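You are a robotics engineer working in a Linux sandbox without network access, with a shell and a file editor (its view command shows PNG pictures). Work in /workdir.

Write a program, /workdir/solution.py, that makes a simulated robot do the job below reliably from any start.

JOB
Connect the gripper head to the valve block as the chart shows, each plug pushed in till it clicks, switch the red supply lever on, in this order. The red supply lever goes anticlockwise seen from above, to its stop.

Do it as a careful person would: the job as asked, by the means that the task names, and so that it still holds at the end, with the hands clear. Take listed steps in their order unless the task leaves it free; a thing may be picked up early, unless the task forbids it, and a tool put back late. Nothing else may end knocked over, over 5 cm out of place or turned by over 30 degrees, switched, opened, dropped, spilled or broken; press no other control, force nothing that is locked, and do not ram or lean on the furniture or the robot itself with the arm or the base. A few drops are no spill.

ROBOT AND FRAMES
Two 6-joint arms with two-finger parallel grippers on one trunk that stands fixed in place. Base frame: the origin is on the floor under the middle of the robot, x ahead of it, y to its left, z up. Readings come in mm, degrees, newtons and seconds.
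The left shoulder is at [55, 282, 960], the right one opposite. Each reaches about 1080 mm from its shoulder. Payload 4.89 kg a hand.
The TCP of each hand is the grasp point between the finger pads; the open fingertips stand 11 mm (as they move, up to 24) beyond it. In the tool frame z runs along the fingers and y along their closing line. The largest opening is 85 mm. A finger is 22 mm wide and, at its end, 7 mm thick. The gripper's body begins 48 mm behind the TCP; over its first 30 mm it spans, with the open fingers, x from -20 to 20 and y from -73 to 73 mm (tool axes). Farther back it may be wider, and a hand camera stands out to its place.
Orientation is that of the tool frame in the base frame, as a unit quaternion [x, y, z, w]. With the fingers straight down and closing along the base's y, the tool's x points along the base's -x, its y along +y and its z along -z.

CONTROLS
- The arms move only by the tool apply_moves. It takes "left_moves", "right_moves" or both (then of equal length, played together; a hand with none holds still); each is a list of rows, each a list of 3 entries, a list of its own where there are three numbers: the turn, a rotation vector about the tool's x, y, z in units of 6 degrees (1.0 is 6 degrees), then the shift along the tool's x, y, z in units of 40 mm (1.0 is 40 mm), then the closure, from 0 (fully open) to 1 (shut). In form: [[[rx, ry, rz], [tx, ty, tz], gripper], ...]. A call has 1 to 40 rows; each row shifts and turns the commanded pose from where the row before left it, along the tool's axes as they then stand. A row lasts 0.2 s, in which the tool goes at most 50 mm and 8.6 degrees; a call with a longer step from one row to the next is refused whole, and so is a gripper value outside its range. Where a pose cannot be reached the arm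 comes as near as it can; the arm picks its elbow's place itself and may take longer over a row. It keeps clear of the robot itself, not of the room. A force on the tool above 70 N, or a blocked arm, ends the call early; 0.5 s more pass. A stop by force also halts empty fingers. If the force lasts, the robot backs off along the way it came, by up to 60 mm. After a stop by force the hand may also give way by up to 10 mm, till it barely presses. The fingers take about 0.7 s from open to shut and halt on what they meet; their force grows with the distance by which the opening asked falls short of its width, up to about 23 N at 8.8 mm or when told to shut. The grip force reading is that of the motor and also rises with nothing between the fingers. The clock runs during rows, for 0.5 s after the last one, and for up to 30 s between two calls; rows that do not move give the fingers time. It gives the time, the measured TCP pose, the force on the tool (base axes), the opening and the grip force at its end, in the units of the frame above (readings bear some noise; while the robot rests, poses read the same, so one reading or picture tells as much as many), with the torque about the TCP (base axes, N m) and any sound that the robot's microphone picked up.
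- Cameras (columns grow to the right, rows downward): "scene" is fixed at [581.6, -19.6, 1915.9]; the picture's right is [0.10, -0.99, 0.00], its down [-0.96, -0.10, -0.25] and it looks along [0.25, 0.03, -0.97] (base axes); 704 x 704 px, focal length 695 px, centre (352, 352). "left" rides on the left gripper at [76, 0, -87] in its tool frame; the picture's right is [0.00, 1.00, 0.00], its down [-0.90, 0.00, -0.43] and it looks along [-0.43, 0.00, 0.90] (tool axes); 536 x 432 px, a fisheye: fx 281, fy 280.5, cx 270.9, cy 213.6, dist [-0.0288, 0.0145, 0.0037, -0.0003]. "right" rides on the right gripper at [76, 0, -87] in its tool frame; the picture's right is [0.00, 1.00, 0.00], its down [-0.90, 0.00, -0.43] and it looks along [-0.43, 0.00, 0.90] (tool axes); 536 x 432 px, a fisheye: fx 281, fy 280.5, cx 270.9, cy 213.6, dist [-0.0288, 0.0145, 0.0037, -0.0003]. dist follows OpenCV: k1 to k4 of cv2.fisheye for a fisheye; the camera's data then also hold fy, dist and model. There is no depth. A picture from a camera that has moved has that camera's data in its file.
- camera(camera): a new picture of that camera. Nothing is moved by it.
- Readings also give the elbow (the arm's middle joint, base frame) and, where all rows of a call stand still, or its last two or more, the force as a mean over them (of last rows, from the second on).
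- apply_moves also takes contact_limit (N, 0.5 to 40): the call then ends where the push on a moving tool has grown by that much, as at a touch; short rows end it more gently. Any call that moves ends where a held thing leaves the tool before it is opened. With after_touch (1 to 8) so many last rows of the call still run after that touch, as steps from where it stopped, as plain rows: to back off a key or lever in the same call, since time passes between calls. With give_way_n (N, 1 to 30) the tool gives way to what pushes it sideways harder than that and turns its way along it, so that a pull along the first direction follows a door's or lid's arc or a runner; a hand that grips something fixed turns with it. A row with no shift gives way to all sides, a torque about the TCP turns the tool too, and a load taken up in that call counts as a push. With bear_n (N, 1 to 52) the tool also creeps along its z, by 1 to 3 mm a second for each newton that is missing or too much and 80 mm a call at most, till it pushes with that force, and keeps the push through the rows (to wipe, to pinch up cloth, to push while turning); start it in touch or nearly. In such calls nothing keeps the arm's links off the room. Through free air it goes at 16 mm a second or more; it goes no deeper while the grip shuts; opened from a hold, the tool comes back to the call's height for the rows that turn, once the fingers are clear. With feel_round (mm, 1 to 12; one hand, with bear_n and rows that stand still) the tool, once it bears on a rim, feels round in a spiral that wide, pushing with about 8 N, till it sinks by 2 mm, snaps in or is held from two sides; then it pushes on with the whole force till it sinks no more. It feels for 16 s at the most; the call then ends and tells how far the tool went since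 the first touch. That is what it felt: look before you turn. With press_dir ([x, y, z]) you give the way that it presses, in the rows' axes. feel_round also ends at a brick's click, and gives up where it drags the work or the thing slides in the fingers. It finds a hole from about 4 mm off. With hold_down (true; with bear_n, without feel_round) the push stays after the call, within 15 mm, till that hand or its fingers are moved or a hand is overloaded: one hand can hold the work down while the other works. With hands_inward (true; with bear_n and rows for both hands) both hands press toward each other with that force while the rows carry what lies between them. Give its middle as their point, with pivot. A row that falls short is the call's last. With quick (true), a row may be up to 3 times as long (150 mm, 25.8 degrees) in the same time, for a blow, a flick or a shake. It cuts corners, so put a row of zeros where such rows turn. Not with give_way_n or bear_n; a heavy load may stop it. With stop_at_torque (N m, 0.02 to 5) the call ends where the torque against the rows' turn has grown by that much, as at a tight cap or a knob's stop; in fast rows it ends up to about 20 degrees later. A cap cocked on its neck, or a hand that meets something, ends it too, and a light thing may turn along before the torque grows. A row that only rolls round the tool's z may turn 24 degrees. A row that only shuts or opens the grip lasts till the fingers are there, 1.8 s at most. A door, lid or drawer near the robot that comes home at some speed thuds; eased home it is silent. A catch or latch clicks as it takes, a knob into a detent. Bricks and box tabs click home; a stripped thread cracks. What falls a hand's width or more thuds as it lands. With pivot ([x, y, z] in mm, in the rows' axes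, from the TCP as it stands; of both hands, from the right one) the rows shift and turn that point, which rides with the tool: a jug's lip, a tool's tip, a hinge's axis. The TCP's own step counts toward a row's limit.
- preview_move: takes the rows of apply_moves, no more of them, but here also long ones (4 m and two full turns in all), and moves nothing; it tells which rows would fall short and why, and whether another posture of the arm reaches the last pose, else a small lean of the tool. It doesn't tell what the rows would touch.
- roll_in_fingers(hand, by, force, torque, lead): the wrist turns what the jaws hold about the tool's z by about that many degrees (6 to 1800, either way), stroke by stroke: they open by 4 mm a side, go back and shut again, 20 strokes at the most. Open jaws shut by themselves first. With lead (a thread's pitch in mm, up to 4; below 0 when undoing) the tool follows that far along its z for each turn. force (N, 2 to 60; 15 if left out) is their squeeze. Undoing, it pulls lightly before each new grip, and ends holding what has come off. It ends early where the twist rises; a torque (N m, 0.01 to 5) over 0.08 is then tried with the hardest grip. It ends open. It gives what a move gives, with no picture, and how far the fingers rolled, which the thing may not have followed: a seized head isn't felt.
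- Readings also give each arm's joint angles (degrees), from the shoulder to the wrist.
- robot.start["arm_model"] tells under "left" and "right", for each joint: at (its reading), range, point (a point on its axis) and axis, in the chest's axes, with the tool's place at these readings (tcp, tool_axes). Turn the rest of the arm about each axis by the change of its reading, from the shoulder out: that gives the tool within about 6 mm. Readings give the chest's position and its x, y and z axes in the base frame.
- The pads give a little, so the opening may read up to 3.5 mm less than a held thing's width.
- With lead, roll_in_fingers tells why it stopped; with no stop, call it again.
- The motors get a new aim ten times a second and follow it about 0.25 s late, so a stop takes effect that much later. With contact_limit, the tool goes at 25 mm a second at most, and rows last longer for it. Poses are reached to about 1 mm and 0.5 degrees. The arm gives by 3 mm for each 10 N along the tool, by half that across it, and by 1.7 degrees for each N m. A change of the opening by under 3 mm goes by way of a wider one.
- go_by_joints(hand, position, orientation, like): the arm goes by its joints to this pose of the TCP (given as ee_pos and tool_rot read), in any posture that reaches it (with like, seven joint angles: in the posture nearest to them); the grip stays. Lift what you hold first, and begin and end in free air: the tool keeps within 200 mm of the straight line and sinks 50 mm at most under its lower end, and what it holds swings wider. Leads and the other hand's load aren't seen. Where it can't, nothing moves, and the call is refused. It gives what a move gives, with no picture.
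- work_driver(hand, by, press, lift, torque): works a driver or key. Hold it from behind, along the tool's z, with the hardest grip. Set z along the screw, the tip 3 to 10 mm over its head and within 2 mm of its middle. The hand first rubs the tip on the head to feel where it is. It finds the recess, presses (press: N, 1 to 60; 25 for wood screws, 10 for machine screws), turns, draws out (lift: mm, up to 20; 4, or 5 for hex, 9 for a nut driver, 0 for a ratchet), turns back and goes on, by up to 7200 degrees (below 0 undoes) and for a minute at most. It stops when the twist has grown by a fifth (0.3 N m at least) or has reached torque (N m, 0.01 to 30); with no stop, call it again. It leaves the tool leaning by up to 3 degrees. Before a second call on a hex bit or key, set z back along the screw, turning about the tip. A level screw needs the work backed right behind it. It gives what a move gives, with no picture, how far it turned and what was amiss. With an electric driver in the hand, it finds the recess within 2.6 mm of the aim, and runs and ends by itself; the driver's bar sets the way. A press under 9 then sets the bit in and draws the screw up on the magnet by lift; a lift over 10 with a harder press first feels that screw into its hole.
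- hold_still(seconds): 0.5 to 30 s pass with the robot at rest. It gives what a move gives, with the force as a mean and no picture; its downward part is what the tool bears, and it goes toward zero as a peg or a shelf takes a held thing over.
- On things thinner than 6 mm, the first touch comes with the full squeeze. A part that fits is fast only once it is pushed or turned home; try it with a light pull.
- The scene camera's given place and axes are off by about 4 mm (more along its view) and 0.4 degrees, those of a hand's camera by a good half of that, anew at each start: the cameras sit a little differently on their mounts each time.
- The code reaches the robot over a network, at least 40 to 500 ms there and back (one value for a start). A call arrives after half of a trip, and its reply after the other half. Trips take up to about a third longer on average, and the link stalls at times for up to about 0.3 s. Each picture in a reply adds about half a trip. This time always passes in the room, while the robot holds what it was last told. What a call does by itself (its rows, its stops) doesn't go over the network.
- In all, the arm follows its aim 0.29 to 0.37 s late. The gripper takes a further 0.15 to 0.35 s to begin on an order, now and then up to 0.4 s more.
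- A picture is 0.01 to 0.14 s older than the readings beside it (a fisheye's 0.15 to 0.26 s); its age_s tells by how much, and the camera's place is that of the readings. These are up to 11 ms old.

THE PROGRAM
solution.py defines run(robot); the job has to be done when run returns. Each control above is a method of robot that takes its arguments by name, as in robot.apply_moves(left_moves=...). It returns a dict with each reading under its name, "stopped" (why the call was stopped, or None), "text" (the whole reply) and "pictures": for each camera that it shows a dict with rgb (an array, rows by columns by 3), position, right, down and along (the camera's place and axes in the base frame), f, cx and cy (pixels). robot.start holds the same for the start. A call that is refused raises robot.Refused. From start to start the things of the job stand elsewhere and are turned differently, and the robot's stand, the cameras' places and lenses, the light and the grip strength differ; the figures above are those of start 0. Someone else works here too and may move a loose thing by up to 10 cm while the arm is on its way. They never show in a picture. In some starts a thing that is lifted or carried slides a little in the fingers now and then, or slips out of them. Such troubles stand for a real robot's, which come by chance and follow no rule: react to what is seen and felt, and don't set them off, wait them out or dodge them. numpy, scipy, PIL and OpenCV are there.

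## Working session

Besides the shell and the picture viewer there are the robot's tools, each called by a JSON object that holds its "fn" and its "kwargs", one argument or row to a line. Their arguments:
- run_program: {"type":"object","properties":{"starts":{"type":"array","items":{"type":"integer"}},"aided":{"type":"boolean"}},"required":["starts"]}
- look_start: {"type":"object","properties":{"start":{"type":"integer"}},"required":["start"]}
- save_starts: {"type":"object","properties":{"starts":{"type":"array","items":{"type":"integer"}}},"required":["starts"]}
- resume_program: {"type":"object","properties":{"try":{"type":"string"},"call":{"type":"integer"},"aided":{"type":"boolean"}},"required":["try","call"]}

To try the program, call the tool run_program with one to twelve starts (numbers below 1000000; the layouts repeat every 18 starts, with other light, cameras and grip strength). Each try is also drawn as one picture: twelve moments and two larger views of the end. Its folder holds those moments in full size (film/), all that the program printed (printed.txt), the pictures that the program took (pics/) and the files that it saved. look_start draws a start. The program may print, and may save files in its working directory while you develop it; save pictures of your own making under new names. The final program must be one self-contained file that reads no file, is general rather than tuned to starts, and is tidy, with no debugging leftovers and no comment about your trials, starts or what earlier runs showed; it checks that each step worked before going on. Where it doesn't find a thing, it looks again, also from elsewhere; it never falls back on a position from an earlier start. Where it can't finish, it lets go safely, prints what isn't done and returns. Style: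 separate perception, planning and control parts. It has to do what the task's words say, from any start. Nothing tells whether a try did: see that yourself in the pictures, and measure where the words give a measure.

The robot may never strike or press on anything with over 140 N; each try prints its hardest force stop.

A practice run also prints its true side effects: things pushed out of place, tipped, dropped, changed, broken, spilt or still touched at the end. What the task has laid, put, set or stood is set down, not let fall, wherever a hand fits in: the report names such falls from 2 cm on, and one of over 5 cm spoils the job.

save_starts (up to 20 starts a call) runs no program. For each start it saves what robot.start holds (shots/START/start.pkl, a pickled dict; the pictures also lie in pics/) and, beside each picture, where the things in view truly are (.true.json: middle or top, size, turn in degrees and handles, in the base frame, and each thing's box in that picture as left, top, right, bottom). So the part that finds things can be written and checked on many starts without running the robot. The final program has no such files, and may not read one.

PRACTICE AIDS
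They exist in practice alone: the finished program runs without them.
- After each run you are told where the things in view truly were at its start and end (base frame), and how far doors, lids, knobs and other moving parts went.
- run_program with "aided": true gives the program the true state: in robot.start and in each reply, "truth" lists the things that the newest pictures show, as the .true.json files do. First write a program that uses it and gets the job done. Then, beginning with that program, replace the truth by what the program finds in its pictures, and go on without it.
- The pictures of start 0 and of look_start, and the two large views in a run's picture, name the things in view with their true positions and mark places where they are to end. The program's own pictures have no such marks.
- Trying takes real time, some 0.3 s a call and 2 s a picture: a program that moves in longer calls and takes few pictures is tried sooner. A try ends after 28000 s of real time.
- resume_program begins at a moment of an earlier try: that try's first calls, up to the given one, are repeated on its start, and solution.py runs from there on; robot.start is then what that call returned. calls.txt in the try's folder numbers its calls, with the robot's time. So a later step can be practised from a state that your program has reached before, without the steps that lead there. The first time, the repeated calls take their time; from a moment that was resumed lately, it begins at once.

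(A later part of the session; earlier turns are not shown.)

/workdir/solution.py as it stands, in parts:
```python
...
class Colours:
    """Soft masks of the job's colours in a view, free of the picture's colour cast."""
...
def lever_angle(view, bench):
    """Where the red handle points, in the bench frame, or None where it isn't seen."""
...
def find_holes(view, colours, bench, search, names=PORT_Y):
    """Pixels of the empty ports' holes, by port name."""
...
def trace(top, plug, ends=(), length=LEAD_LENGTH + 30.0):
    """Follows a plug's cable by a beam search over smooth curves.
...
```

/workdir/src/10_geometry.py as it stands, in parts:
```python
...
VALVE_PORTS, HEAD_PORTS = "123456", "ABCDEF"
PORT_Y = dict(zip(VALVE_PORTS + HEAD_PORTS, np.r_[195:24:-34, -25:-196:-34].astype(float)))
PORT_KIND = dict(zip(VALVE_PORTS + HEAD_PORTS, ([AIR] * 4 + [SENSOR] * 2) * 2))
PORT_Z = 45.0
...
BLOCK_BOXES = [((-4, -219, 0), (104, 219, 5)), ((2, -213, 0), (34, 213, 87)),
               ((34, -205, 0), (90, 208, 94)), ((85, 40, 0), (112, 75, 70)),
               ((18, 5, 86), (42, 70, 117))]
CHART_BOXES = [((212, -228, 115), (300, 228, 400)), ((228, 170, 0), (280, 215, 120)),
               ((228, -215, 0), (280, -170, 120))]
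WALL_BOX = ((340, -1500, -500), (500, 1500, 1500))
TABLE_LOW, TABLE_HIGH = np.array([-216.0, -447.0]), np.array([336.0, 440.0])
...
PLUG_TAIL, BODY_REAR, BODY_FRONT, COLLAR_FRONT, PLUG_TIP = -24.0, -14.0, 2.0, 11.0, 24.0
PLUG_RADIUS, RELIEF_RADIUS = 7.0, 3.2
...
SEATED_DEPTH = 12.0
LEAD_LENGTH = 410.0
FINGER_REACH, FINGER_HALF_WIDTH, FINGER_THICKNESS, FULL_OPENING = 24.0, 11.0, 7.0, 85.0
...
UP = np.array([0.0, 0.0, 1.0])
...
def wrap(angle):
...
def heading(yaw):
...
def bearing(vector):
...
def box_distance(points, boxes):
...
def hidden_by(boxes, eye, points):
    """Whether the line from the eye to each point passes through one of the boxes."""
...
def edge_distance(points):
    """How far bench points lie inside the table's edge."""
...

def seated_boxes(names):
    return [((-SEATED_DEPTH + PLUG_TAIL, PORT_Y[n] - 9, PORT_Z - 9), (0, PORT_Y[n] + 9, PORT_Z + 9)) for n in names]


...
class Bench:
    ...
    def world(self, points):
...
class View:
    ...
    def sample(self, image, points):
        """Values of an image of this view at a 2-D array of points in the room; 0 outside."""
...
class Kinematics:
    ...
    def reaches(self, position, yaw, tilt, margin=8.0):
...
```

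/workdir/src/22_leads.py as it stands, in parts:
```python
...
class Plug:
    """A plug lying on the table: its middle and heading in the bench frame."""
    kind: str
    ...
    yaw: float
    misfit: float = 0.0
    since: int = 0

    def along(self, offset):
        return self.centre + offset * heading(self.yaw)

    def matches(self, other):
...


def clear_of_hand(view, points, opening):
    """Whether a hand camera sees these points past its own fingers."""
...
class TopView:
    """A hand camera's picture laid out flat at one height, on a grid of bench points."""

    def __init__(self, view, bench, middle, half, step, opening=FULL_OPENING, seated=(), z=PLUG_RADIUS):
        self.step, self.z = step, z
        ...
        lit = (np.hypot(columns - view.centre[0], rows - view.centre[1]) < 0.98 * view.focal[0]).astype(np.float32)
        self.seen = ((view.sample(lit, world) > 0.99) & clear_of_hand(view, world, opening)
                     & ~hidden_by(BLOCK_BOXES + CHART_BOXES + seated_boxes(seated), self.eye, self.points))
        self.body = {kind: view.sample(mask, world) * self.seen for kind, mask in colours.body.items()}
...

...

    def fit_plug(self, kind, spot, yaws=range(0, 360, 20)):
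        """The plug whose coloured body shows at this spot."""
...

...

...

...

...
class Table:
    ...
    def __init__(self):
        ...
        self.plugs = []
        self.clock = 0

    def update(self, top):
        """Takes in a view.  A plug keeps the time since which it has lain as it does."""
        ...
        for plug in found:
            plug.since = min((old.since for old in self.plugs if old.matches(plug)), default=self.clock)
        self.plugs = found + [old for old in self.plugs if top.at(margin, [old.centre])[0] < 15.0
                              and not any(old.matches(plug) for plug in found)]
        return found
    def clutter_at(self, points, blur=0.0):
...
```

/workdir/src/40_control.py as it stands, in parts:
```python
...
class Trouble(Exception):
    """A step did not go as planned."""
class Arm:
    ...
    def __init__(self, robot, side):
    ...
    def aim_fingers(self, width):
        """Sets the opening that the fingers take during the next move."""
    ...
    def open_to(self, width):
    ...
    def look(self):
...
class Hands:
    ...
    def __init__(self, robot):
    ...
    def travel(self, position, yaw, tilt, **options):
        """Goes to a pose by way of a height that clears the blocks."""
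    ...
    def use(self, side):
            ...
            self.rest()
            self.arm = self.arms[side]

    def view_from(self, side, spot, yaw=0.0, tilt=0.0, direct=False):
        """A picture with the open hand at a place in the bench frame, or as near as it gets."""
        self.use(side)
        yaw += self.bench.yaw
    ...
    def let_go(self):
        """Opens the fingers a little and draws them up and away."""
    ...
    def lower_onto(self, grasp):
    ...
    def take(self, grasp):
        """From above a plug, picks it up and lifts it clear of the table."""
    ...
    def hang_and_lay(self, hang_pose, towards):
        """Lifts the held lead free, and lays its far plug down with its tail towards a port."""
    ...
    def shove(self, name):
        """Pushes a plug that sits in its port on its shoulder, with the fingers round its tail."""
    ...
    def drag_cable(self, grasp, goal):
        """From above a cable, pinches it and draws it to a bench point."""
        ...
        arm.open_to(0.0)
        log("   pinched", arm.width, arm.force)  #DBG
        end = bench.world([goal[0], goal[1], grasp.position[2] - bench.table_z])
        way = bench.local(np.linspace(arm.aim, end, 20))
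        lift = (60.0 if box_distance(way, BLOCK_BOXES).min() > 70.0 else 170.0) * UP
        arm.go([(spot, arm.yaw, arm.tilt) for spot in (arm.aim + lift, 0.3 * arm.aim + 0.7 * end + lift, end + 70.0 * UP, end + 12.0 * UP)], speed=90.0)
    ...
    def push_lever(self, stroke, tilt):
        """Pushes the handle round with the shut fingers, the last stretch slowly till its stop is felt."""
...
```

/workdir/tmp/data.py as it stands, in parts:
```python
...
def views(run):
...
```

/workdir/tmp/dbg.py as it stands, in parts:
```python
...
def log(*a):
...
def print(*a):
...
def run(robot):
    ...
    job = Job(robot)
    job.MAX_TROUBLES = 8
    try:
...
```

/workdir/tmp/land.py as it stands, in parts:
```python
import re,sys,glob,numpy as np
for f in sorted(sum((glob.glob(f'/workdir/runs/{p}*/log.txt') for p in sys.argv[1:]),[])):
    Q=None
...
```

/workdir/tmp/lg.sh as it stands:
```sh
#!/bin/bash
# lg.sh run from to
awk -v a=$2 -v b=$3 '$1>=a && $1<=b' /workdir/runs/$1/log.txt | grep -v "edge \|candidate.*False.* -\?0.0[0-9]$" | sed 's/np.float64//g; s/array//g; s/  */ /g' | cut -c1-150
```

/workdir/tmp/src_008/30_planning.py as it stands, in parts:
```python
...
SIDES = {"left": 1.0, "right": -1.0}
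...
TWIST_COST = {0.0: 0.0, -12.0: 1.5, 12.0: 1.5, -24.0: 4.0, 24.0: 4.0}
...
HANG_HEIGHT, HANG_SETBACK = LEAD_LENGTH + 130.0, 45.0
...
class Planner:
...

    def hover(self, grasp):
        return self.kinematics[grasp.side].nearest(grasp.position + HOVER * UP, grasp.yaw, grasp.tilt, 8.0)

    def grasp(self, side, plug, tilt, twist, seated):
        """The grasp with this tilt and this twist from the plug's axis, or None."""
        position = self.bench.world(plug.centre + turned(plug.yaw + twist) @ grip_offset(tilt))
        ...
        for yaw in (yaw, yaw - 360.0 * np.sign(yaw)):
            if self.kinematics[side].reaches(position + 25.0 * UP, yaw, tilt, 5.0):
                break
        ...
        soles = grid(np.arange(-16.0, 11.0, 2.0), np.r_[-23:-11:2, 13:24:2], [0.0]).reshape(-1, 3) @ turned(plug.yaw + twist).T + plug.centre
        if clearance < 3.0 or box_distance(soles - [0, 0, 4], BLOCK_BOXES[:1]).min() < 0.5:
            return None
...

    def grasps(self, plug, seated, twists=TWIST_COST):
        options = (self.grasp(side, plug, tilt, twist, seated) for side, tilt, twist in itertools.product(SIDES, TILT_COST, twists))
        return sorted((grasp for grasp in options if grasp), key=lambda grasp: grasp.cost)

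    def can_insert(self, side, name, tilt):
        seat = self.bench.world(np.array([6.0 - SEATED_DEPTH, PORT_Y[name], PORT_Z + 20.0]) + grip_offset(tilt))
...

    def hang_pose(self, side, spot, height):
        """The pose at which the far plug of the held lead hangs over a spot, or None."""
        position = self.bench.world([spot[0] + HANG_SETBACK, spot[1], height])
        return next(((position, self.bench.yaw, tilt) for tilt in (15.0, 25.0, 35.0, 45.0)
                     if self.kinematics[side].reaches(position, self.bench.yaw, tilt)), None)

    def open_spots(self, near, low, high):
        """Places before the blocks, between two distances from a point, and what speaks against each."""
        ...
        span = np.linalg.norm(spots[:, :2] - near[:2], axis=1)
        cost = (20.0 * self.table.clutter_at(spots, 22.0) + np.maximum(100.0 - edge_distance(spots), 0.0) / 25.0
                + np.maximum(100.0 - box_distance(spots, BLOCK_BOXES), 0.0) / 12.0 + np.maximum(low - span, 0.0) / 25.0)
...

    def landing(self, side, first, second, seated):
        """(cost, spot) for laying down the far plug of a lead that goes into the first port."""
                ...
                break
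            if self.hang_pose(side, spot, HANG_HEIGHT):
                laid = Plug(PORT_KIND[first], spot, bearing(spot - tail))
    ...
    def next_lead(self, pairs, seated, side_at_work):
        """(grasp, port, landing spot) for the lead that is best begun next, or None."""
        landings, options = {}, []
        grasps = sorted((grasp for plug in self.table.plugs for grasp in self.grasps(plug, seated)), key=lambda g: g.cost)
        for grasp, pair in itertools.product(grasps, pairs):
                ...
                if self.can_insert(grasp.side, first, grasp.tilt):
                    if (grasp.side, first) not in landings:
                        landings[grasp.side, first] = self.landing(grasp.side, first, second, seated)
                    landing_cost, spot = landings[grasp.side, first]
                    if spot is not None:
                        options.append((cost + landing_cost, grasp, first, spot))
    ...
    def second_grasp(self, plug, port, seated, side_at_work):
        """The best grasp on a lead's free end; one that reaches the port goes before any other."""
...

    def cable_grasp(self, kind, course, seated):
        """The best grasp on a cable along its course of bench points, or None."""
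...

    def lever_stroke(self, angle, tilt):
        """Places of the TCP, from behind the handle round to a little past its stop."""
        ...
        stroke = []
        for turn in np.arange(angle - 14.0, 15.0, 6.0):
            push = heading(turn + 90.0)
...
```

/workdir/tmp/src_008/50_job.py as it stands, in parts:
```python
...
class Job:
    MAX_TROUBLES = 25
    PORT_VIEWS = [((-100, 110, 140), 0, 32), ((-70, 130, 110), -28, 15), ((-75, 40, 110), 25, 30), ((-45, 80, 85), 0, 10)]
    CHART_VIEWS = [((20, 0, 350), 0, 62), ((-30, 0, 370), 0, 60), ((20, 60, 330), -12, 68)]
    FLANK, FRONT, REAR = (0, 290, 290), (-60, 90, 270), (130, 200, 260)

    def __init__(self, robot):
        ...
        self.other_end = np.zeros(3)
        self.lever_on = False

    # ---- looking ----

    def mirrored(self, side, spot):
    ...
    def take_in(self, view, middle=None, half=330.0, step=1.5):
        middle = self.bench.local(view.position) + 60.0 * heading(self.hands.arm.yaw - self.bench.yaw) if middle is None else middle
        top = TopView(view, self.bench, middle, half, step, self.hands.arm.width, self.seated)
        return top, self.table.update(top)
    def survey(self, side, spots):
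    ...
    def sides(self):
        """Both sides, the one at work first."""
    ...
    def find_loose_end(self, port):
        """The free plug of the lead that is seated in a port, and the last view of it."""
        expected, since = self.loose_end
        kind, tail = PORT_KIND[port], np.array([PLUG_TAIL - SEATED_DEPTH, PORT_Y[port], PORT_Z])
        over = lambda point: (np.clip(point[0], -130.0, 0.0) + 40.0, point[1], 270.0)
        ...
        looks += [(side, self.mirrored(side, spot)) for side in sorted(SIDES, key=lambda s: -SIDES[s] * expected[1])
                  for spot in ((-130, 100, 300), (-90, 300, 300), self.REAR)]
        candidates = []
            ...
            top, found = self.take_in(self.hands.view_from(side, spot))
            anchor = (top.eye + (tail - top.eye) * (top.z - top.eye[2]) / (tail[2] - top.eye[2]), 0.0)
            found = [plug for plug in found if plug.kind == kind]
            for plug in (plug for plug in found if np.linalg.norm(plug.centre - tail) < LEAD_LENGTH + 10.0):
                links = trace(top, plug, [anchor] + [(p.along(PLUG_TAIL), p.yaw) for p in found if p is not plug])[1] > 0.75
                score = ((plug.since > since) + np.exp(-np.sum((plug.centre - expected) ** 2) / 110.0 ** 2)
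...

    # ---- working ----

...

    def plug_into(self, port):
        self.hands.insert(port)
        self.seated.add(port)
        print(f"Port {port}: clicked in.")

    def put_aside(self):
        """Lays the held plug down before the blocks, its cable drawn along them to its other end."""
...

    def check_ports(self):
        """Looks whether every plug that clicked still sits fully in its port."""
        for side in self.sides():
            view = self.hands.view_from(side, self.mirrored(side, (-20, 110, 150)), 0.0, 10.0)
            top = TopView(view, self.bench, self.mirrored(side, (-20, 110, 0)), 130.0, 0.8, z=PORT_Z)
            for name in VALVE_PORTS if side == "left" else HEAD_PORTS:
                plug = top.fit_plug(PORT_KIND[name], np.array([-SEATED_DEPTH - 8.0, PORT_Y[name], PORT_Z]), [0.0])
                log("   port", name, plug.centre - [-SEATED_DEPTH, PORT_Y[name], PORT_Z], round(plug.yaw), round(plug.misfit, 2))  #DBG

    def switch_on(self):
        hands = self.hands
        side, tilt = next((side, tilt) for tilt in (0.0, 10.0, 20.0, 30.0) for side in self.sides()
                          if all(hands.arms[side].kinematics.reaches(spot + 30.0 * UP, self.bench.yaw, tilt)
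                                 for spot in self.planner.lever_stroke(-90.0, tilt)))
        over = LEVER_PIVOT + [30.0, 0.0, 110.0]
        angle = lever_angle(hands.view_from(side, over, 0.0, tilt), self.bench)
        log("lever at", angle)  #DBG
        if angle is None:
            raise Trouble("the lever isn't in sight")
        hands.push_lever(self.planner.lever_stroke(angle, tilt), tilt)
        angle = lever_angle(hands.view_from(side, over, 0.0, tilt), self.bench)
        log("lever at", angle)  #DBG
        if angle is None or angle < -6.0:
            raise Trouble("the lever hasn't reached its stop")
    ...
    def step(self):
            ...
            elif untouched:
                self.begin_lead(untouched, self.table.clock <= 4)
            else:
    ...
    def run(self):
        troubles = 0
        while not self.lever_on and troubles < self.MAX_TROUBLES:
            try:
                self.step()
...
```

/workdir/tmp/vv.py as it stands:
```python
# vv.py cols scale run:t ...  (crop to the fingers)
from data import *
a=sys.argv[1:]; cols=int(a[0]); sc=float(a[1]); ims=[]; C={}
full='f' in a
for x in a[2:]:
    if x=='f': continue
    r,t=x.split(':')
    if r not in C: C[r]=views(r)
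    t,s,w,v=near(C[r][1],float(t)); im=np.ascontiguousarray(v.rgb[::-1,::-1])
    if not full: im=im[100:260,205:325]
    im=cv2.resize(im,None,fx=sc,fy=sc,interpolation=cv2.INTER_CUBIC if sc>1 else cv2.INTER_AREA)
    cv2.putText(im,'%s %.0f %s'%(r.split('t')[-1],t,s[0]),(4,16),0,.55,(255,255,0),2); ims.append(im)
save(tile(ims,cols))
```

```bash
cd /workdir && python3 - <<'E'
p='src/22_leads.py'; s=open(p).read()
s=s.replace("    since: int = 0\n\n    def along","    since: int = 0\n    seen: int = 0\n\n    def along")
s=s.replace("def __init__(self, view, bench, middle, half, step, opening=FULL_OPENING, seated=(), z=PLUG_RADIUS):","def __init__(self, view, bench, middle, half, step, opening=FULL_OPENING, boxes=FIXED_BOXES, z=PLUG_RADIUS):")
s=s.replace('''        self.seen = ((view.sample(lit, world) > 0.99) & clear_of_hand(view, world, opening)
                     & ~hidden_by(BLOCK_BOXES + CHART_BOXES + seated_boxes(seated), self.eye, self.points))''','''        self.seen = (view.sample(lit, world) > 0.99) & clear_of_hand(view, world, opening) & ~hidden_by(boxes, self.eye, self.points)''')
s=s.replace('''    def fit_plug(self''','''    def apparent(self, point):
        """Where a point at another height shows in this view."""
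        return self.eye + (point - self.eye) * (self.z - self.eye[2]) / (point[2] - self.eye[2])

    def fit_plug(self''')
s=s.replace('''        self.clock = 0

    def update''','''        self.clock = self.disturbed = 0

    def disturb(self):
        self.disturbed = self.clock

    def fresh(self):
        """The plugs that were seen since a lead was last moved."""
        return [plug for plug in self.plugs if plug.seen > self.disturbed]

    def update''')
s=s.replace('''            plug.since = min((old.since for old in self.plugs if old.matches(plug)), default=self.clock)
''','''            plug.since = min((old.since for old in self.plugs if old.matches(plug)), default=self.clock)
            plug.seen = self.clock
''')
open(p,'w').write(s)

p='src/10_geometry.py'; s=open(p).read()
s=s.replace("WALL_BOX = (","FIXED_BOXES = BLOCK_BOXES + CHART_BOXES\nWALL_BOX = (")
s=s.replace('''def seated_boxes(names):''','''def seated_tail(name):
    return np.array([PLUG_TAIL - SEATED_DEPTH, PORT_Y[name], PORT_Z])


def seated_boxes(names):''')
s=s.replace("return [((-SEATED_DEPTH + PLUG_TAIL, PORT_Y[n] - 9, PORT_Z - 9), (0, PORT_Y[n] + 9, PORT_Z + 9)) for n in names]","return [(seated_tail(n) - [0, 9, 9], (0, PORT_Y[n] + 9, PORT_Z + 9)) for n in names]")
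open(p,'w').write(s)

p='src/30_planning.py'; s=open(p).read()
s=s.replace('''    def grasp(self, side, plug, tilt, twist, seated):
        """The grasp with this tilt and this twist from the plug's axis, or None."""''','''    def grasp(self, side, plug, tilt, twist, seated, margin=1.5):
        """The grasp with this tilt and this twist from the plug's axis, or None."""''')
s=s.replace("reaches(position + 25.0 * UP, yaw, tilt, 5.0):","reaches(position + 25.0 * UP, yaw, tilt, 4.0 + margin):")
s=s.replace("if clearance < 3.0 or box_distance(soles - [0, 0, 4], BLOCK_BOXES[:1]).min() < 0.5:","if clearance < 2.0 + margin or box_distance(soles - [0, 0, 4], BLOCK_BOXES[:1]).min() <= margin:")
s=s.replace('''    def grasps(self, plug, seated, twists=TWIST_COST):
''','''    def grasps(self, plug, seated, twists=TWIST_COST):
        """All grasps on a plug, the best first; none where it has been tried too often."""
        if sum(np.linalg.norm(old.plug.centre - plug.centre) < 15.0 for old in self.setbacks) >= 3:
            return []
''')
s=s.replace('''    def can_insert(self''','''    def refit(self, grasp, plug, seated):
        """The grasp, fitted to a closer view of its plug, or None."""
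        options = (self.grasp(grasp.side, plug, grasp.tilt, twist, seated, 0.0) for twist in TWIST_COST)
        return min((option for option in options if option and abs(option.yaw - grasp.yaw) < 45.0), key=lambda g: g.cost, default=None)

    def can_insert(self''')
s=s.replace('''    def hang_pose(self, side, spot, height):
        """The pose at which the far plug of the held lead hangs over a spot, or None."""
        position = self.bench.world([spot[0] + HANG_SETBACK, spot[1], height])
        return next(((position, self.bench.yaw, tilt) for tilt in (15.0, 25.0, 35.0, 45.0)
                     if self.kinematics[side].reaches(position, self.bench.yaw, tilt)), None)''','''    def hang_pose(self, side, spot, grasp_tilt):
        """The pose at which the far plug of the held lead hangs over a spot, or None."""
        position = self.bench.world([spot[0] + HANG_SETBACK, spot[1], HANG_HEIGHT])
        return next(((position, self.bench.yaw, tilt) for tilt in (15.0, 25.0, 35.0, 45.0)
                     if tilt > grasp_tilt and self.kinematics[side].reaches(position, self.bench.yaw, tilt)), None)''')
s=s.replace("def landing(self, side, first, second, seated):","def landing(self, side, tilt, first, second, seated):")
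s=s.replace("if self.hang_pose(side, spot, HANG_HEIGHT):","if self.hang_pose(side, spot, tilt):")
s=s.replace("for plug in self.table.plugs for grasp in self.grasps(plug, seated))","for plug in self.table.fresh() for grasp in self.grasps(plug, seated))")
s=s.replace('''                    if (grasp.side, first) not in landings:
                        landings[grasp.side, first] = self.landing(grasp.side, first, second, seated)
                    landing_cost, spot = landings[grasp.side, first]
''','''                    case = (grasp.side, max(grasp.tilt, 10.0), first, second)
                    if case not in landings:
                        landings[case] = self.landing(*case, seated)
                    landing_cost, spot = landings[case]
''')
s=s.replace("np.maximum(100.0 - edge_distance(spots), 0.0) / 25.0","np.maximum(110.0 - edge_distance(spots), 0.0) / 20.0")
a=s.index("    def cable_grasp"); b=s.index("    def lever_stroke")
s=s[:a]+'''    def cable_grasp(self, kind, course, distance, seated):
        """The best grasp on a cable, near a distance along its course of bench points, or None."""
        options = []
        lengths = np.cumsum(np.linalg.norm(np.diff(course, axis=0), axis=1))
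        for k in range(7, len(course) - 2, 2):
            spot, yaw = np.r_[course[k], PLUG_RADIUS], bearing(course[k + 2] - course[k - 2])
            if edge_distance(spot) > 15.0 and self.table.clutter_at(course[k - 2:k + 3]).mean() > 0.35:
                options += [(grasp.cost + abs(lengths[k] - distance) / 60.0, grasp) for way in (0.0, 180.0)
                            for grasp in self.grasps(Plug(kind, spot, wrap(yaw + way)), seated, (0.0,))[:1]]
        return min(options, key=lambda option: option[0])[1] if options else None

    def drag_end(self, pinch, plug, goal):
        """Where a pinched point of a cable goes for its plug to trail behind it to a goal."""
        way = heading(bearing(goal - plug.centre))
        end = np.clip((goal + way * np.linalg.norm(pinch - plug.centre))[:2], TABLE_LOW + 75.0, TABLE_HIGH - 75.0)
        if abs(end[1]) < 280.0:
            end[0] = min(end[0], -90.0)
        return end

'''+s[b:]
s=s.replace("for turn in np.arange(angle - 14.0, 15.0, 6.0):","for turn in np.arange(12.0, angle - 18.0, -6.0)[::-1]:")
open(p,'w').write(s)

p='src/50_job.py'; s=open(p).read()
s=s.replace("MAX_TROUBLES = 25","MAX_TROUBLES, MAX_STEPS = 30, 90")
s=s.replace("FLANK, FRONT, REAR = (0, 290, 290), (-60, 90, 270), (130, 200, 260)","FLANK, FRONT, REAR, CORNER = (0, 290, 290), (-60, 90, 270), (130, 200, 260), (-110, 280, 300)")
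s=s.replace("        self.lever_on = False\n\n    # ---- looking","        self.drags = 0\n        self.lever_on = False\n\n    # ---- looking")
s=s.replace("self.hands.arm.width, self.seated)","self.hands.arm.width, FIXED_BOXES + seated_boxes(self.seated))")
s=s.replace("kind, tail = PORT_KIND[port], np.array([PLUG_TAIL - SEATED_DEPTH, PORT_Y[port], PORT_Z])","kind, tail = PORT_KIND[port], seated_tail(port)")
s=s.replace("for spot in ((-130, 100, 300), (-90, 300, 300), self.REAR)]","for spot in ((-130, 100, 300), self.CORNER, self.REAR)]")
s=s.replace("            anchor = (top.eye + (tail - top.eye) * (top.z - top.eye[2]) / (tail[2] - top.eye[2]), 0.0)\n","")
s=s.replace("                links = trace(top, plug, [anchor] + [(p.along(PLUG_TAIL), p.yaw) for p in found if p is not plug])[1] > 0.75","                ends = [(top.apparent(tail), 0.0)] + [(other.along(PLUG_TAIL), other.yaw) for other in found if other is not plug]\n                links = trace(top, plug, ends)[1] > 0.75")
a=s.index("    # ---- working ----"); b=s.index("    def plug_into")
s=s[:a]+'''    def find_lead(self, pairs):
        """Looks round the table till a lead for one of the pairs is easy to take; gives the best plan or None."""
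        kinds = {PORT_KIND[pair[0]] for pair in pairs}
        near, far = sorted(self.sides(), key=lambda side: not any(p.kind in kinds and SIDES[side] * p.centre[1] > 0 for p in self.table.plugs))
        for side, spots in ((near, ()), (near, (self.FRONT, self.FLANK)), (far, (self.FRONT, self.FLANK)),
                            (far, (self.REAR, self.CORNER)), (near, (self.REAR, self.CORNER))):
            self.survey(side, spots)
            plan = self.planner.next_lead(pairs, self.seated, self.sides()[0])
            if (plan and plan[0].cost < 4.0) or sum(plug.kind in kinds for plug in self.table.fresh()) >= 2 * len(pairs):
                break
        return plan

    # ---- working ----

    def pick(self, grasp):
        """Looks at the plug from just above it, and takes it."""
        hands, planner, aimed = self.hands, self.planner, grasp.plug
        hands.use(grasp.side)
        hands.arm.aim_fingers(grasp.opening)
        hands.travel(planner.hover(grasp), grasp.yaw, grasp.tilt)
        view = hands.arm.look()
        found = self.take_in(view, aimed.centre, 110.0, 0.8)[1]
        if not any(plug.matches(aimed) for plug in found):
            found = TopView(view, self.bench, aimed.centre, 50.0, 0.8, hands.arm.width, boxes=()).plugs()
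        plug = next((plug for plug in found if plug.matches(aimed)), None)
        exact = plug and planner.refit(grasp, plug, self.seated)
        log("   hover", plug and (plug.centre - aimed.centre, round(plug.yaw - aimed.yaw), round(plug.misfit, 2)), exact and (round(exact.cost, 1), exact.twist))  #DBG
        planner.setbacks.append(grasp)
        if not exact:
            raise Trouble("the plug doesn't lie as it seemed to")
        self.table.disturb()
        hands.take(exact)
        planner.setbacks.pop()
        self.table.plugs = [other for other in self.table.plugs if not other.matches(plug)]

    def awkward(self, grasp):
        return not grasp or grasp.cost > 8.0 + 4.0 * self.drags

    def pull_cable(self, grasp, end):
        hands = self.hands
        log("DRAG", grasp.side, grasp.plug.centre, "yaw %.0f tilt %.0f cost %.1f to" % (grasp.plug.yaw, grasp.tilt, grasp.cost), end)  #DBG
        self.drags += 1
        self.planner.setbacks.append(grasp)
        hands.use(grasp.side)
        hands.arm.aim_fingers(20.0)
        hands.travel(self.planner.hover(grasp), grasp.yaw, grasp.tilt)
        self.table.disturb()
        hands.drag_cable(grasp, end)

    def look_over(self, spot):
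        side = "left" if spot[1] > 0 else "right"
        return self.take_in(self.hands.view_from(side, (np.clip(spot[0], -150.0, 90.0) + 20.0, spot[1], 250.0)))[0]

    def draw_out(self, plug, goal, rival):
        """Pulls a plug by its cable to a goal, unless that is no easier than the rival grasp on the plug."""
        course = trace(self.look_over(plug.along(-70.0)), plug, length=220.0)[0]
        grasp = self.planner.cable_grasp(plug.kind, course, 30.0, self.seated)
        if grasp and not (rival and rival.cost < grasp.cost + 2.0):
            self.pull_cable(grasp, self.planner.drag_end(grasp.plug.centre, plug, goal))
            return True
        if not rival:
            self.planner.setbacks.clear()
            raise Trouble("neither the plug nor its cable can be reached")
        return False

    def haul_in(self, port, goal):
        """Pulls the lead that hangs from a port to a goal, by a place towards its unseen end."""
        top = self.look_over((seated_tail(port) + 2.0 * self.loose_end[0]) / 3.0)
        start = Plug(PORT_KIND[port], top.apparent(seated_tail(port)) - [PLUG_TAIL, 0.0, 0.0], 0.0)
        course = trace(top, start, length=LEAD_LENGTH - 90.0)[0]
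        grasp = self.planner.cable_grasp(start.kind, course, LEAD_LENGTH - 130.0, self.seated)
        if not grasp:
            raise Trouble(f"the free end of the lead in port {port} isn't in sight")
        self.pull_cable(grasp, goal[:2])

    def begin_lead(self, pairs):
        """Takes a loose lead and seats one of its plugs."""
        grasp, port, spot = self.find_lead(pairs) or (None, None, None)
        if self.awkward(grasp):
            wanted = [plug for plug in self.table.fresh() if any(plug.kind == PORT_KIND[pair[0]] for pair in pairs)]
            if not wanted:
                raise Trouble("no loose lead is in sight")
            plug = grasp.plug if grasp else min(wanted, key=lambda plug: plug.centre[0] + 60.0 * self.planner.failures_at(plug.along(-50.0), 60.0))
            if self.draw_out(plug, np.array([-30.0, np.copysign(320.0, plug.centre[1]), PLUG_RADIUS]), grasp):
                return
        log("LEAD", port, grasp.side, grasp.plug.centre, "yaw %.0f tilt %.0f twist %.0f cost %.1f" % (grasp.plug.yaw, grasp.tilt, grasp.twist, grasp.cost), "Q", spot, "plugs", len(self.table.fresh()))  #DBG
        self.other_end = grasp.plug.along(-150.0)
        self.pick(grasp)
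        self.other_end, self.loose_end = spot, (spot, self.table.clock)
        self.hands.hang_and_lay(self.planner.hang_pose(grasp.side, spot, grasp.tilt), port)
        self.plug_into(port)

    def finish_lead(self, first, second):
        """Seats the free plug of the lead that hangs from the first port."""
        hands = self.hands
        plug = self.find_loose_end(first)
        grasp = plug and self.planner.second_grasp(plug, second, self.seated, hands.arm.side)
        if self.awkward(grasp):
            goal = self.planner.open_spots(seated_tail(first), 120.0, 200.0)[0][0]
            if not plug:
                return self.haul_in(first, goal)
            if self.draw_out(plug, goal, grasp):
                self.loose_end = (goal, self.table.clock)
                return
        log("END ", second, grasp.side, grasp.plug.centre, "yaw %.0f tilt %.0f twist %.0f cost %.1f" % (grasp.plug.yaw, grasp.tilt, grasp.twist, grasp.cost))  #DBG
        self.other_end, self.loose_end = np.array([-60.0, PORT_Y[first], PLUG_RADIUS]), (plug.centre, self.loose_end[1])
        self.pick(grasp)
        self.loose_end = (np.array([-70.0, PORT_Y[second], PLUG_RADIUS]), self.table.clock)
        if self.planner.can_insert(grasp.side, second, grasp.tilt):
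            self.plug_into(second)
        else:
            self.put_aside()

'''+s[b:]
s=s.replace('''        self.seated.add(port)
''','''        self.seated.add(port)
        self.drags = 0
''')
a=s.index("    def check_ports"); b=s.index("    def switch_on")
s=s[:a]+'''    def check_ports(self):
        """Looks whether every plug that clicked still sits fully in its port, and pushes any that stands out."""
        hands = self.hands
        for side in self.sides():
            names = VALVE_PORTS if side == "left" else HEAD_PORTS
            view = hands.view_from(side, self.mirrored(side, (-20, 110, 150)), 0.0, 10.0)
            top = TopView(view, self.bench, self.mirrored(side, (-20, 110, 0)), 130.0, 0.8, z=PORT_Z)
            plugs = {name: top.fit_plug(PORT_KIND[name], seated_tail(name) + [16.0, 0.0, 0.0], [0.0]) for name in names}
            log("   ports", *["%s %.1f %.1f %.0f %.2f;" % (n, *(p.centre - [-SEATED_DEPTH, PORT_Y[n], 0])[:2], p.yaw, p.misfit) for n, p in plugs.items()])  #DBG
            for name, plug in plugs.items():
                if plug.misfit > 0.2:
                    view = hands.view_from(side, (-75.0, PORT_Y[name], 110.0), 0.0, 20.0)
                    if find_holes(view, Colours(view), self.bench, 2.5, [name]):
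                        self.seated.discard(name)
                        self.loose_end = (np.array([-70.0, PORT_Y[name], PLUG_RADIUS]), self.table.clock)
                        raise Trouble(f"port {name} is empty")
                elif plug.centre[0] < -SEATED_DEPTH - 3.0:
                    hands.arm.aim_fingers(24.0)
                    hands.travel(self.bench.world(seated_tail(name) + [-20.0, 0.0, 60.0]), self.bench.yaw, 10.0)
                    hands.shove(name)
                    hands.let_go()

'''+s[b:]
s=s.replace('''        hands.push_lever(self.planner.lever_stroke(angle, tilt), tilt)
        angle = lever_angle(hands.view_from(side, over, 0.0, tilt), self.bench)
''','''        if angle < -3.0:
            hands.push_lever(self.planner.lever_stroke(angle, tilt), tilt)
            angle = lever_angle(hands.view_from(side, over, 0.0, tilt), self.bench)
''').replace("if angle is None or angle < -6.0:","if angle is None or angle < -3.0:")
s=s.replace("self.begin_lead(untouched, self.table.clock <= 4)","self.begin_lead(untouched)")
s=s.replace('''        while not self.lever_on and troubles < self.MAX_TROUBLES:
            try:''','''        for _ in range(self.MAX_STEPS):
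            if self.lever_on or troubles >= self.MAX_TROUBLES:
                break
            try:''')
open(p,'w').write(s)
p='src/30_planning.py'; s=open(p).read()
s=s.replace("        if sum(np.linalg.norm(old.plug.centre - plug.centre) < 15.0 for old in self.setbacks) >= 3:","        if self.failures_at(plug.centre, 15.0) >= 3:")
s=s.replace('''    def hover(self''','''    def failures_at(self, spot, radius):
        return sum(np.linalg.norm(old.plug.centre - spot) < radius for old in self.setbacks)

    def hover(self''')
open(p,'w').write(s)
p='src/40_control.py'; s=open(p).read()
s=s.replace('''        arm = self.arm
        self.lower_onto(grasp)
        arm.open_to(0.0)
        log("   shut"''','''        arm = self.arm
        arm.aim_fingers(grasp.opening)
        self.lower_onto(grasp)
        arm.open_to(0.0)
        log("   shut"''')
s=s.replace('''        log("   pinched", arm.width, arm.force)  #DBG
''','''        log("   pinched", arm.width, arm.force)  #DBG
        if arm.width < 1.2:
            raise Trouble("the fingers missed the cable")
''')
open(p,'w').write(s)
E
sed -i 's/job.MAX_TROUBLES = 8/job.MAX_TROUBLES, job.MAX_STEPS = 10, 36/' tmp/dbg.py; ./build.sh tmp/dbg.py; python3 -m pyflakes solution.py 2>&1 | head; python3 -c "import solution"; grep -n "held_middle\|held\.plug\|shift_in_hand" src/*
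```

```text
python3.13: No module named pyflakes
```

{"fn": "run_program", "kwargs": {
  "starts": [16,3]
}}

```text
start 16: the program ran to its end; ended at 929 s after 483 calls; force stops 1, the hardest at 83 N; side effects: none; picture: runs/009_start16/film.png
truly, at the start (base frame, mm): blue air line middle [340.0, 144.0, 732.0]; air coupling middle [469.0, 228.0, 737.0], turned -62.0 degrees; air coupling middle [422.0, 167.0, 737.0], turned -62.0 degrees; blue air line middle [376.0, 71.0, 733.0]; air coupling middle [509.0, 149.0, 737.0], turned -64.0 degrees; air coupling middle [459.0, 91.0, 737.0], turned -64.0 degrees; blue air line middle [673.0, 88.0, 787.0]; air coupling middle [717.0, 189.0, 737.0], turned -14.0 degrees; air coupling middle [731.0, 114.0, 737.0], turned -14.0 degrees; blue air line middle [967.0, -345.0, 733.0]; air coupling middle [991.0, -271.0, 737.0], turned -9.0 degrees; air coupling middle [1032.0, -207.0, 737.0], turned -9.0 degrees; grey sensor lead middle [962.0, -252.0, 733.0]; sensor plug middle [979.0, -169.0, 737.0], turned -24.0 degrees; sensor plug middle [1037.0, -118.0, 737.0], turned -24.0 degrees; grey sensor lead middle [955.0, -500.0, 733.0]
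truly, at the end (base frame, mm): blue air line middle [620.0, -119.0, 750.0]; air coupling middle [592.0, 47.0, 774.0], turned -45.0 degrees; air coupling middle [771.0, -133.0, 775.0], turned -45.0 degrees; blue air line middle [654.0, -141.0, 759.0]; air coupling middle [616.0, 23.0, 775.0], turned -45.0 degrees; air coupling middle [819.0, -181.0, 775.0], turned 134.0 degrees; blue air line middle [611.0, -98.0, 766.0]; air coupling middle [747.0, -108.0, 775.0], turned -45.0 degrees; air coupling middle [640.0, -1.0, 775.0], turned -45.0 degrees; blue air line middle [688.0, -146.0, 759.0]; air coupling middle [664.0, -25.0, 775.0], turned -44.0 degrees; air coupling middle [795.0, -157.0, 775.0], turned 136.0 degrees; grey sensor lead middle [722.0, -218.0, 764.0]; sensor plug middle [843.0, -205.0, 774.0], turned -51.0 degrees; sensor plug middle [712.0, -73.0, 775.0], turned 135.0 degrees; grey sensor lead middle [716.0, -202.0, 754.0]
929.0 4   929 Done: all leads are connected and the supply is on.

start 3: the program ran to its end; ended at 649 s after 321 calls; force stops 0; side effects: none; picture: runs/009_start3/film.png
truly, at the start (base frame, mm): blue air line middle [781.0, 386.0, 733.0]; air coupling middle [935.0, 388.0, 737.0], turned -94.0 degrees; air coupling middle [863.0, 362.0, 737.0], turned -94.0 degrees; blue air line middle [925.0, 373.0, 734.0]; air coupling middle [1047.0, 290.0, 737.0], turned -118.0 degrees; air coupling middle [970.0, 296.0, 737.0], turned -118.0 degrees; blue air line middle [778.0, 256.0, 733.0]; air coupling middle [930.0, 229.0, 737.0], turned -105.0 degrees; air coupling middle [854.0, 217.0, 737.0], turned -105.0 degrees; blue air line middle [856.0, -322.0, 733.0]; air coupling middle [935.0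, -291.0, 737.0], turned -81.0 degrees; air coupling middle [1009.0, -310.0, 737.0], turned -81.0 degrees; grey sensor lead middle [838.0, -406.0, 733.0]; sensor plug middle [911.0, -382.0, 737.0], turned -61.0 degrees; sensor plug middle [987.0, -375.0, 737.0], turned -61.0 degrees; grey sensor lead middle [772.0, -449.0, 733.0]
truly, at the end (base frame, mm): blue air line middle [763.0, 36.0, 766.0]; air coupling middle [802.0, -55.0, 775.0], turned -90.0 degrees; air coupling middle [802.0, 97.0, 775.0], turned -90.0 degrees; blue air line middle [702.0, 32.0, 752.0]; air coupling middle [802.0, 165.0, 775.0], turned -90.0 degrees; air coupling middle [802.0, -89.0, 775.0], turned -90.0 degrees; blue air line middle [709.0, -46.0, 763.0]; air coupling middle [802.0, 63.0, 775.0], turned -90.0 degrees; air coupling middle [802.0, -123.0, 776.0], turned 90.0 degrees; blue air line middle [721.0, -15.0, 749.0]; air coupling middle [802.0, -157.0, 775.0], turned 91.0 degrees; air coupling middle [802.0, 131.0, 775.0], turned -90.0 degrees; grey sensor lead middle [725.0, -88.0, 748.0]; sensor plug middle [801.0, -225.0, 774.0], turned -90.0 degrees; sensor plug middle [801.0, 29.0, 774.0], turned -90.0 degrees; grey sensor lead middle [695.0, -82.0, 750.0]
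649.3 0   649 Done: all leads are connected and the supply is on.
```

```bash
cd /workdir && cat > tmp/sum.sh <<'E'
#!/bin/bash
# sum.sh run : compact one line per insertion + all anomalies
python3 - "$@" <<'P'
import re,sys,glob
for f in sorted(sum((glob.glob(f'/workdir/runs/{p}*/log.txt') for p in sys.argv[1:]),[])):
    print('==',f.split('/')[-2]); cur=''
    for l in open(f):
        l=re.sub(r'np.float\d+|array','',l); l=re.sub(r' +',' ',l).strip()
        t=l.split(' ')[0]
        m=re.search(r'(LEAD|END) (\w) (\w)\w+ \[ ?(\S+) (\S+).*tilt (\d+) twist (\S+) cost (\S+)',l)
        if m:
            if cur: print(cur)
            cur=f'{t} {m[1][0]}{m[2]}{m[3]} ({float(m[4]):.0f},{float(m[5]):.0f}) t{m[6]} c{m[8]}'; continue
        m=re.search(r'gauge \(\(\[ ?(\S+) ?, (\S+) ?\]\), \((\S+)\), \(?([\d.]+)',l)
        if m: cur+=f' G({float(m[1]):.1f},{float(m[2]):.1f},p{m[3]}'+(f',d{m[4]})' if float(m[4])>.025 else ')'); continue
        m=re.search(r'probe (\S+) (\S+) tip \[ ?(\S+) (\S+) (\S+?) ?\] \[ ?(\S+)',l)
        if m: cur+=f' [{m[3]} {m[4]} {m[5]}]'; continue
        m=re.search(r'pushed depth (\S+) \[ ?(\S+)',l)
        if m: cur+=f' P{m[1]}/{m[2]}'+('' if 'snap' in l else ' NOSNAP'); continue
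        if re.search(r'Trouble|DRAG|shoved|seen|Traceback|Error|Not done|ended early|gauge None|lever \[|pinched',l) or ('STOP' in l and 'touch' not in l and 'contact' not in l):
            if cur: print(cur); cur=''
            print('  *',l[:150])
    if cur: print(cur)
P
E
chmod +x tmp/sum.sh; tmp/sum.sh 009; grep STOP runs/009_start3/log.txt | head -3
```

```text
== 009_start16
60 L2r (-0,325) t10 c0.6 G(0.1,-0.2,p-2.1) [3.4 -0.1 -0.8] P12.9/-11.
108 EDr (-126,-14) t10 c0.7 G(0.8,-0.2,p-2.2) [3.5 -0.1 -1.] P12.9/-15.3
145 L5r (0,-389) t30 c2.4 G(1.3,-0.1,p-0.9) [3.8 -0.3 -0.8] P13.9/-8.6
192 EFr (-130,-166) t10 c0.5
  * 201 STOP stopped in row 4 (right hand): the force on the tool changed by as much as was asked; the commanded pose now l
 G(0.9,-0.1,p-2.4)
  * 215 STOP stopped in row 7 (right hand): the force on the tool changed by as much as was asked; the commanded pose now l
 [2. -0.2 -1.2] [5.4 -0.2 -1.1] P13.3/-9.5
246 LBl (-48,400) t10 c1.0 G(1.1,0.2,p-2.3) [3. 0. -1.] P12.7/-9.4
293 E1l (-123,178) t10 c0.0 G(0.0,0.1,p-3.9)
  * 315 STOP stopped in row 7 (left hand): the force on the tool changed by as much as was asked; the commanded pose now li
 [-0.1 1.6 -0.] [3.4 0.3 -1.8] P12.3/-12.2
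364 L4r (121,-296) t40 c5.6
  * 378 STOP stopped in row 4 (right hand): the force on the tool changed by as much as was asked; the commanded pose now l
  * 380 Trouble: the plug has slipped out of the fingers
  * 414 DRAG left [-63.4 50.9 7. ] yaw 14 tilt 10 cost 0.0 to [-141. 365.]
  * 421 STOP stopped in row 3 (left hand): the force on the tool changed by as much as was asked; the commanded pose now li
  * 423 pinched 2.0 [-0.6 0. -0.4]
  * 426 STOP stopped in row 9 (left hand): the force on the tool passed its limit at 83 N (the readings are from after the
  * 426 Trouble: the left arm's move ended early: stopped in row 9 (left hand): the force on the tool passed its limit at 83 N (the readings are from afte
467 L4l (133,143) t0 c7.6
  * 474 Trouble: the fingers met something above the table
514 L4r (49,-307) t20 c6.8
  * 528 STOP stopped in row 4 (right hand): the force on the tool changed by as much as was asked; the commanded pose now l
 G(-0.8,0.2,p1.4)
  * 561 STOP stopped in row 6 (right hand): the force on the tool changed by as much as was asked; the commanded pose now l
 [-1.4 0.5 -1.]
  * 567 STOP stopped in row 6 (right hand): the force on the tool changed by as much as was asked; the commanded pose now l
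 [-2.4 0.2 -3.] [0.5 -0.4 0.6] P10.5/-23.3
583 ECr (-126,327) t10 c0.6 G(2.3,0.1,p15.3,d0.073) G(1.9,-0.4,p10.0,d0.041) G(1.6,-0.2,p9.5) [2.3 0.1 -1.3] P13.8/-10.8
  * 648 DRAG left [-53.1 92.2 7. ] yaw 7 tilt 20 cost 1.5 to [-141. 365.]
  * 654 Trouble: the fingers met something above the table
681 L3r (134,145) t0 c10.9 G(1.6,0.0,p6.7,d0.057) G(1.4,0.0,p-3.7,d0.097) G(1.5,0.1,p-3.7) [3.1 0.3 -1.4] P13.4/-11.6
733 EAr (-100,340) t10 c0.4 G(0.8,-0.1,p-0.5) [2.6 -0.2 -1.1] P13.4/-14.5
  * 776 DRAG right [ -13.6 -273.1 7. ] yaw 15 tilt 10 cost 0.0 to [-141. -372.]
  * 784 STOP stopped in row 3 (right hand): the force on the tool changed by as much as was asked; the commanded pose now l
  * 785 pinched 2.3 [-0.4 0.5 -0.5]
801 L6r (69,-291) t20 c0.7 G(4.8,-0.1,p49.8,d0.123) G(0.7,0.2,p-0.3,d0.113) G(5.5,-0.0,p51.3,d0.126) G(2.1,0.3,p13.2,d0.072) [3.8 -0.1 -0.1] P13.7/-10.2
853 EEr (-84,-228) t20 c1.8 G(0.2,0.2,p-1.6) [3.4 0.5 -0.6] P13.3/-12.4
  * 902 STOP stopped in row 14 (left hand): the force on the tool changed by as much as was asked; the commanded pose now l
  * 902 shoved 2.6083554379205154 [-2.3 0.7 2.7] heard: snap
  * 919 lever [ 53.4 26.6 124.7] [-1.8 -2.2 -0.1] heard: snap
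  * 922 STOP stopped in row 14 (left hand): the force on the tool changed by as much as was asked; the commanded pose now l
  * 922 lever [ 57.3 33.5 125.3] [-0.2 -1.1 -0.1] heard: snapheard: click
== 009_start3
60 L2r (197,-281) t20 c0.6 G(2.1,0.2,p-0.7) [4.1 0.1 -0.3] P14.3/-9.2
115 EDr (-136,-6) t10 c0.4 G(0.7,0.1,p-1.7) [2.2 0. -0.4] P12.7/-11.1
150 L5r (174,-346) t10 c0.4 G(1.4,0.0,p-0.5) [3. 0.2 -1.7] P13.9/-9.
200 EFr (-190,-83) t10 c1.2 G(1.5,0.1,p-4.2) [3.9 -0. -0.9] P12.6/-9.8
240 L6r (39,-395) t10 c0.7 G(1.3,-0.0,p-2.9) [3.5 0.1 -0.8] P13.5/-10.4
288 EEr (-104,-228) t10 c0.1 G(1.3,0.1,p-2.2) [3.6 0.6 -1.1] P13.7/-11.
327 LBl (158,326) t10 c0.0 G(0.6,-0.0,p-0.6) [2.3 0.2 -0.6] P13.1/-14.
379 E1l (-100,220) t10 c0.0 G(0.0,-0.1,p-2.4,d0.031) G(0.2,0.1,p-1.3) [1.6 0.5 -0.4] P12.9/-14.3
420 LAl (120,406) t10 c0.1 G(0.2,-0.0,p-0.8) [3. -0. -1.2] P12.6/-14.7
468 E3l (-215,211) t10 c2.2 G(-0.5,-0.0,p-1.5) [4.8 0.2 -0.4] P12.7/-12.7
509 L4l (117,259) t30 c6.6 G(1.2,0.0,p-0.0,d0.088) G(8.0,0.2,p32.8,d0.109) G(2.3,0.2,p-0.1) [4.4 0.2 -0.5] P13.7/-8.1
564 ECl (-65,328) t10 c0.1 G(1.1,0.3,p14.6,d0.079) G(0.5,0.3,p0.2,d0.051) G(0.3,0.2,p13.8,d0.071) G(2.2,-0.1,p28.6,d0.243)
  * 595 STOP stopped in row 7 (left hand): the force on the tool changed by as much as was asked; the commanded pose now li
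 [2.3 0.3 1.]
  * 600 STOP stopped in row 6 (left hand): the force on the tool changed by as much as was asked; the commanded pose now li
 [1. -0.2 -0.4] [5.1 0.2 2.6] P13.2/-15.3
  * 638 lever [ 53.3 28.3 129.8] [-2.6 -3.6 0.7] heard: snap
  * 642 STOP stopped in row 15 (right hand): the force on the tool changed by as much as was asked; the commanded pose now
  * 642 lever [ 57.5 33.5 130.3] [-0. -1.4 0.8] heard: snapheard: click
  595    STOP stopped in row 7 (left hand): the force on the tool changed by as much as was asked; the commanded pose now li
  600    STOP stopped in row 6 (left hand): the force on the tool changed by as much as was asked; the commanded pose now li
  642    STOP stopped in row 15 (right hand): the force on the tool changed by as much as was asked; the commanded pose now 
```

```bash
cd /workdir && grep "ports\|lowered.*stopped" runs/009_start{16,3}/log.txt | cut -c10-190; tmp/lg.sh 009_start16 364 382; tmp/lg.sh 009_start16 467 476;  tmp/lg.sh 009_start16 514 575; cd tmp; python3 -c "
from data import *
b,V=views('009_start16'); print([round(t) for t,s,w,v in V if t>860])";  python3 vv.py 3 0.9 f 009_start16:370 009_start16:470 009_start16:520 009_start16:651 009_start16:884 009_start16:893
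```

```text
start16/log.txt:  201    lowered [-0.4 -0.8 -0.8] [ 0.2 -0.1  0.6] stopped in row 4 (right hand): the force on the tool changed by as much as was asked; the commanded pose now lies 
start16/log.txt:  378    lowered [ 0.1 -0.6 -1.2] [0.6 0.4 0.8] stopped in row 4 (right hand): the force on the tool changed by as much as was asked; the commanded pose now lies on 
start16/log.txt:  528    lowered [-0.1  1.7  2.5] [-0.3  0.6  1.6] stopped in row 4 (right hand): the force on the tool changed by as much as was asked; the commanded pose now lies 
start16/log.txt:  883    ports A 0.6 0.9 2 0.03; B -0.2 0.1 0 0.04; C 0.9 0.1 -0 0.03; D 0.5 0.0 -1 0.04; E 0.7 0.2 -1 0.03; F 0.8 0.2 -2 0.03;
start16/log.txt:  892    ports 1 -0.1 -1.0 -0 0.03; 2 0.3 -0.3 0 0.04; 3 0.5 -0.2 0 0.04; 4 0.5 -0.5 0 0.03; 5 -6.3 -1.5 1 0.02; 6 1.1 -0.6 -1 0.02;
start3/log.txt:  615    ports 1 0.9 -0.7 -1 0.03; 2 0.8 -0.3 1 0.03; 3 0.8 -0.4 -0 0.04; 4 1.0 -0.6 -1 0.10; 5 0.4 -0.7 -1 0.03; 6 0.8 -0.7 -2 0.02;
start3/log.txt:  624    ports A 0.6 0.9 3 0.03; B 0.5 0.2 0 0.04; C 0.6 0.1 0 0.04; D 0.3 -0.0 -1 0.04; E 0.4 0.1 -1 0.03; F -0.9 0.1 -2 0.03;
 364 LEAD 4 right [ 121.4 -296.2 7. ] yaw 36 tilt 40 twist -12 cost 5.6 Q [-105. 330. 7.] plugs 6
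 374 hover (([ 0.1, -0.5, 0. ]), 0, (0.03)) (np.float32(7.1), -12.0)
 378 STOP stopped in row 4 (right hand): the force on the tool changed by as much as was asked; the commanded pose now l
 378 lowered [ 0.1 -0.6 -1.2] [0.6 0.4 0.8] stopped in row 4 (right hand): the force on the tool changed by as much as was asked; the commanded pose n
 379 shut 14.3 [ 1.1 -0.4 4.1]
 380 Trouble: the plug has slipped out of the fingers
 467 LEAD 4 left [133. 142.9 7. ] yaw 33 tilt 0 twist -24 cost 7.6 Q [-105. 330. 7.] plugs 6
 471 hover (([0.3, 1.3, 0. ]), 3, (0.01)) ((8.0), -24.0)
 474 lowered [-0. -2.1 6.3] [-0.7 0.1 -0.3] None
 474 Trouble: the fingers met something above the table
 514 LEAD 4 right [ 49.1 -307.3 7. ] yaw 38 tilt 20 twist 0 cost 6.8 Q [-105. 330. 7.] plugs 6
 523 hover (([-0.5, -0.9, 0. ]), -1, (0.03)) (np.float32(6.2), 0.0)
 528 STOP stopped in row 4 (right hand): the force on the tool changed by as much as was asked; the commanded pose now l
 528 lowered [-0.1 1.7 2.5] [-0.3 0.6 1.6] stopped in row 4 (right hand): the force on the tool changed by as much as was asked; the commanded pose no
 529 shut 13.8 [-1.2 0. 3. ]
 554 gauge (([-0.8, 0.2]), (1.4), (0.004)) 13.8
 561 STOP stopped in row 6 (right hand): the force on the tool changed by as much as was asked; the commanded pose now l
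 561 probe 0 0 tip [-1.4 0.5 -1. ] [-0.2 0.4 -0.8] tilt 19
 567 STOP stopped in row 6 (right hand): the force on the tool changed by as much as was asked; the commanded pose now l
 567 probe 0 -2.4 tip [-2.4 0.2 -3. ] [-0. -1. 0.4] tilt 19
 573 probe 0 2.4 tip [ 0.5 -0.4 0.6] [-2.5 0.5 -1.7] tilt 19
[867, 883, 892, 908, 925]
```

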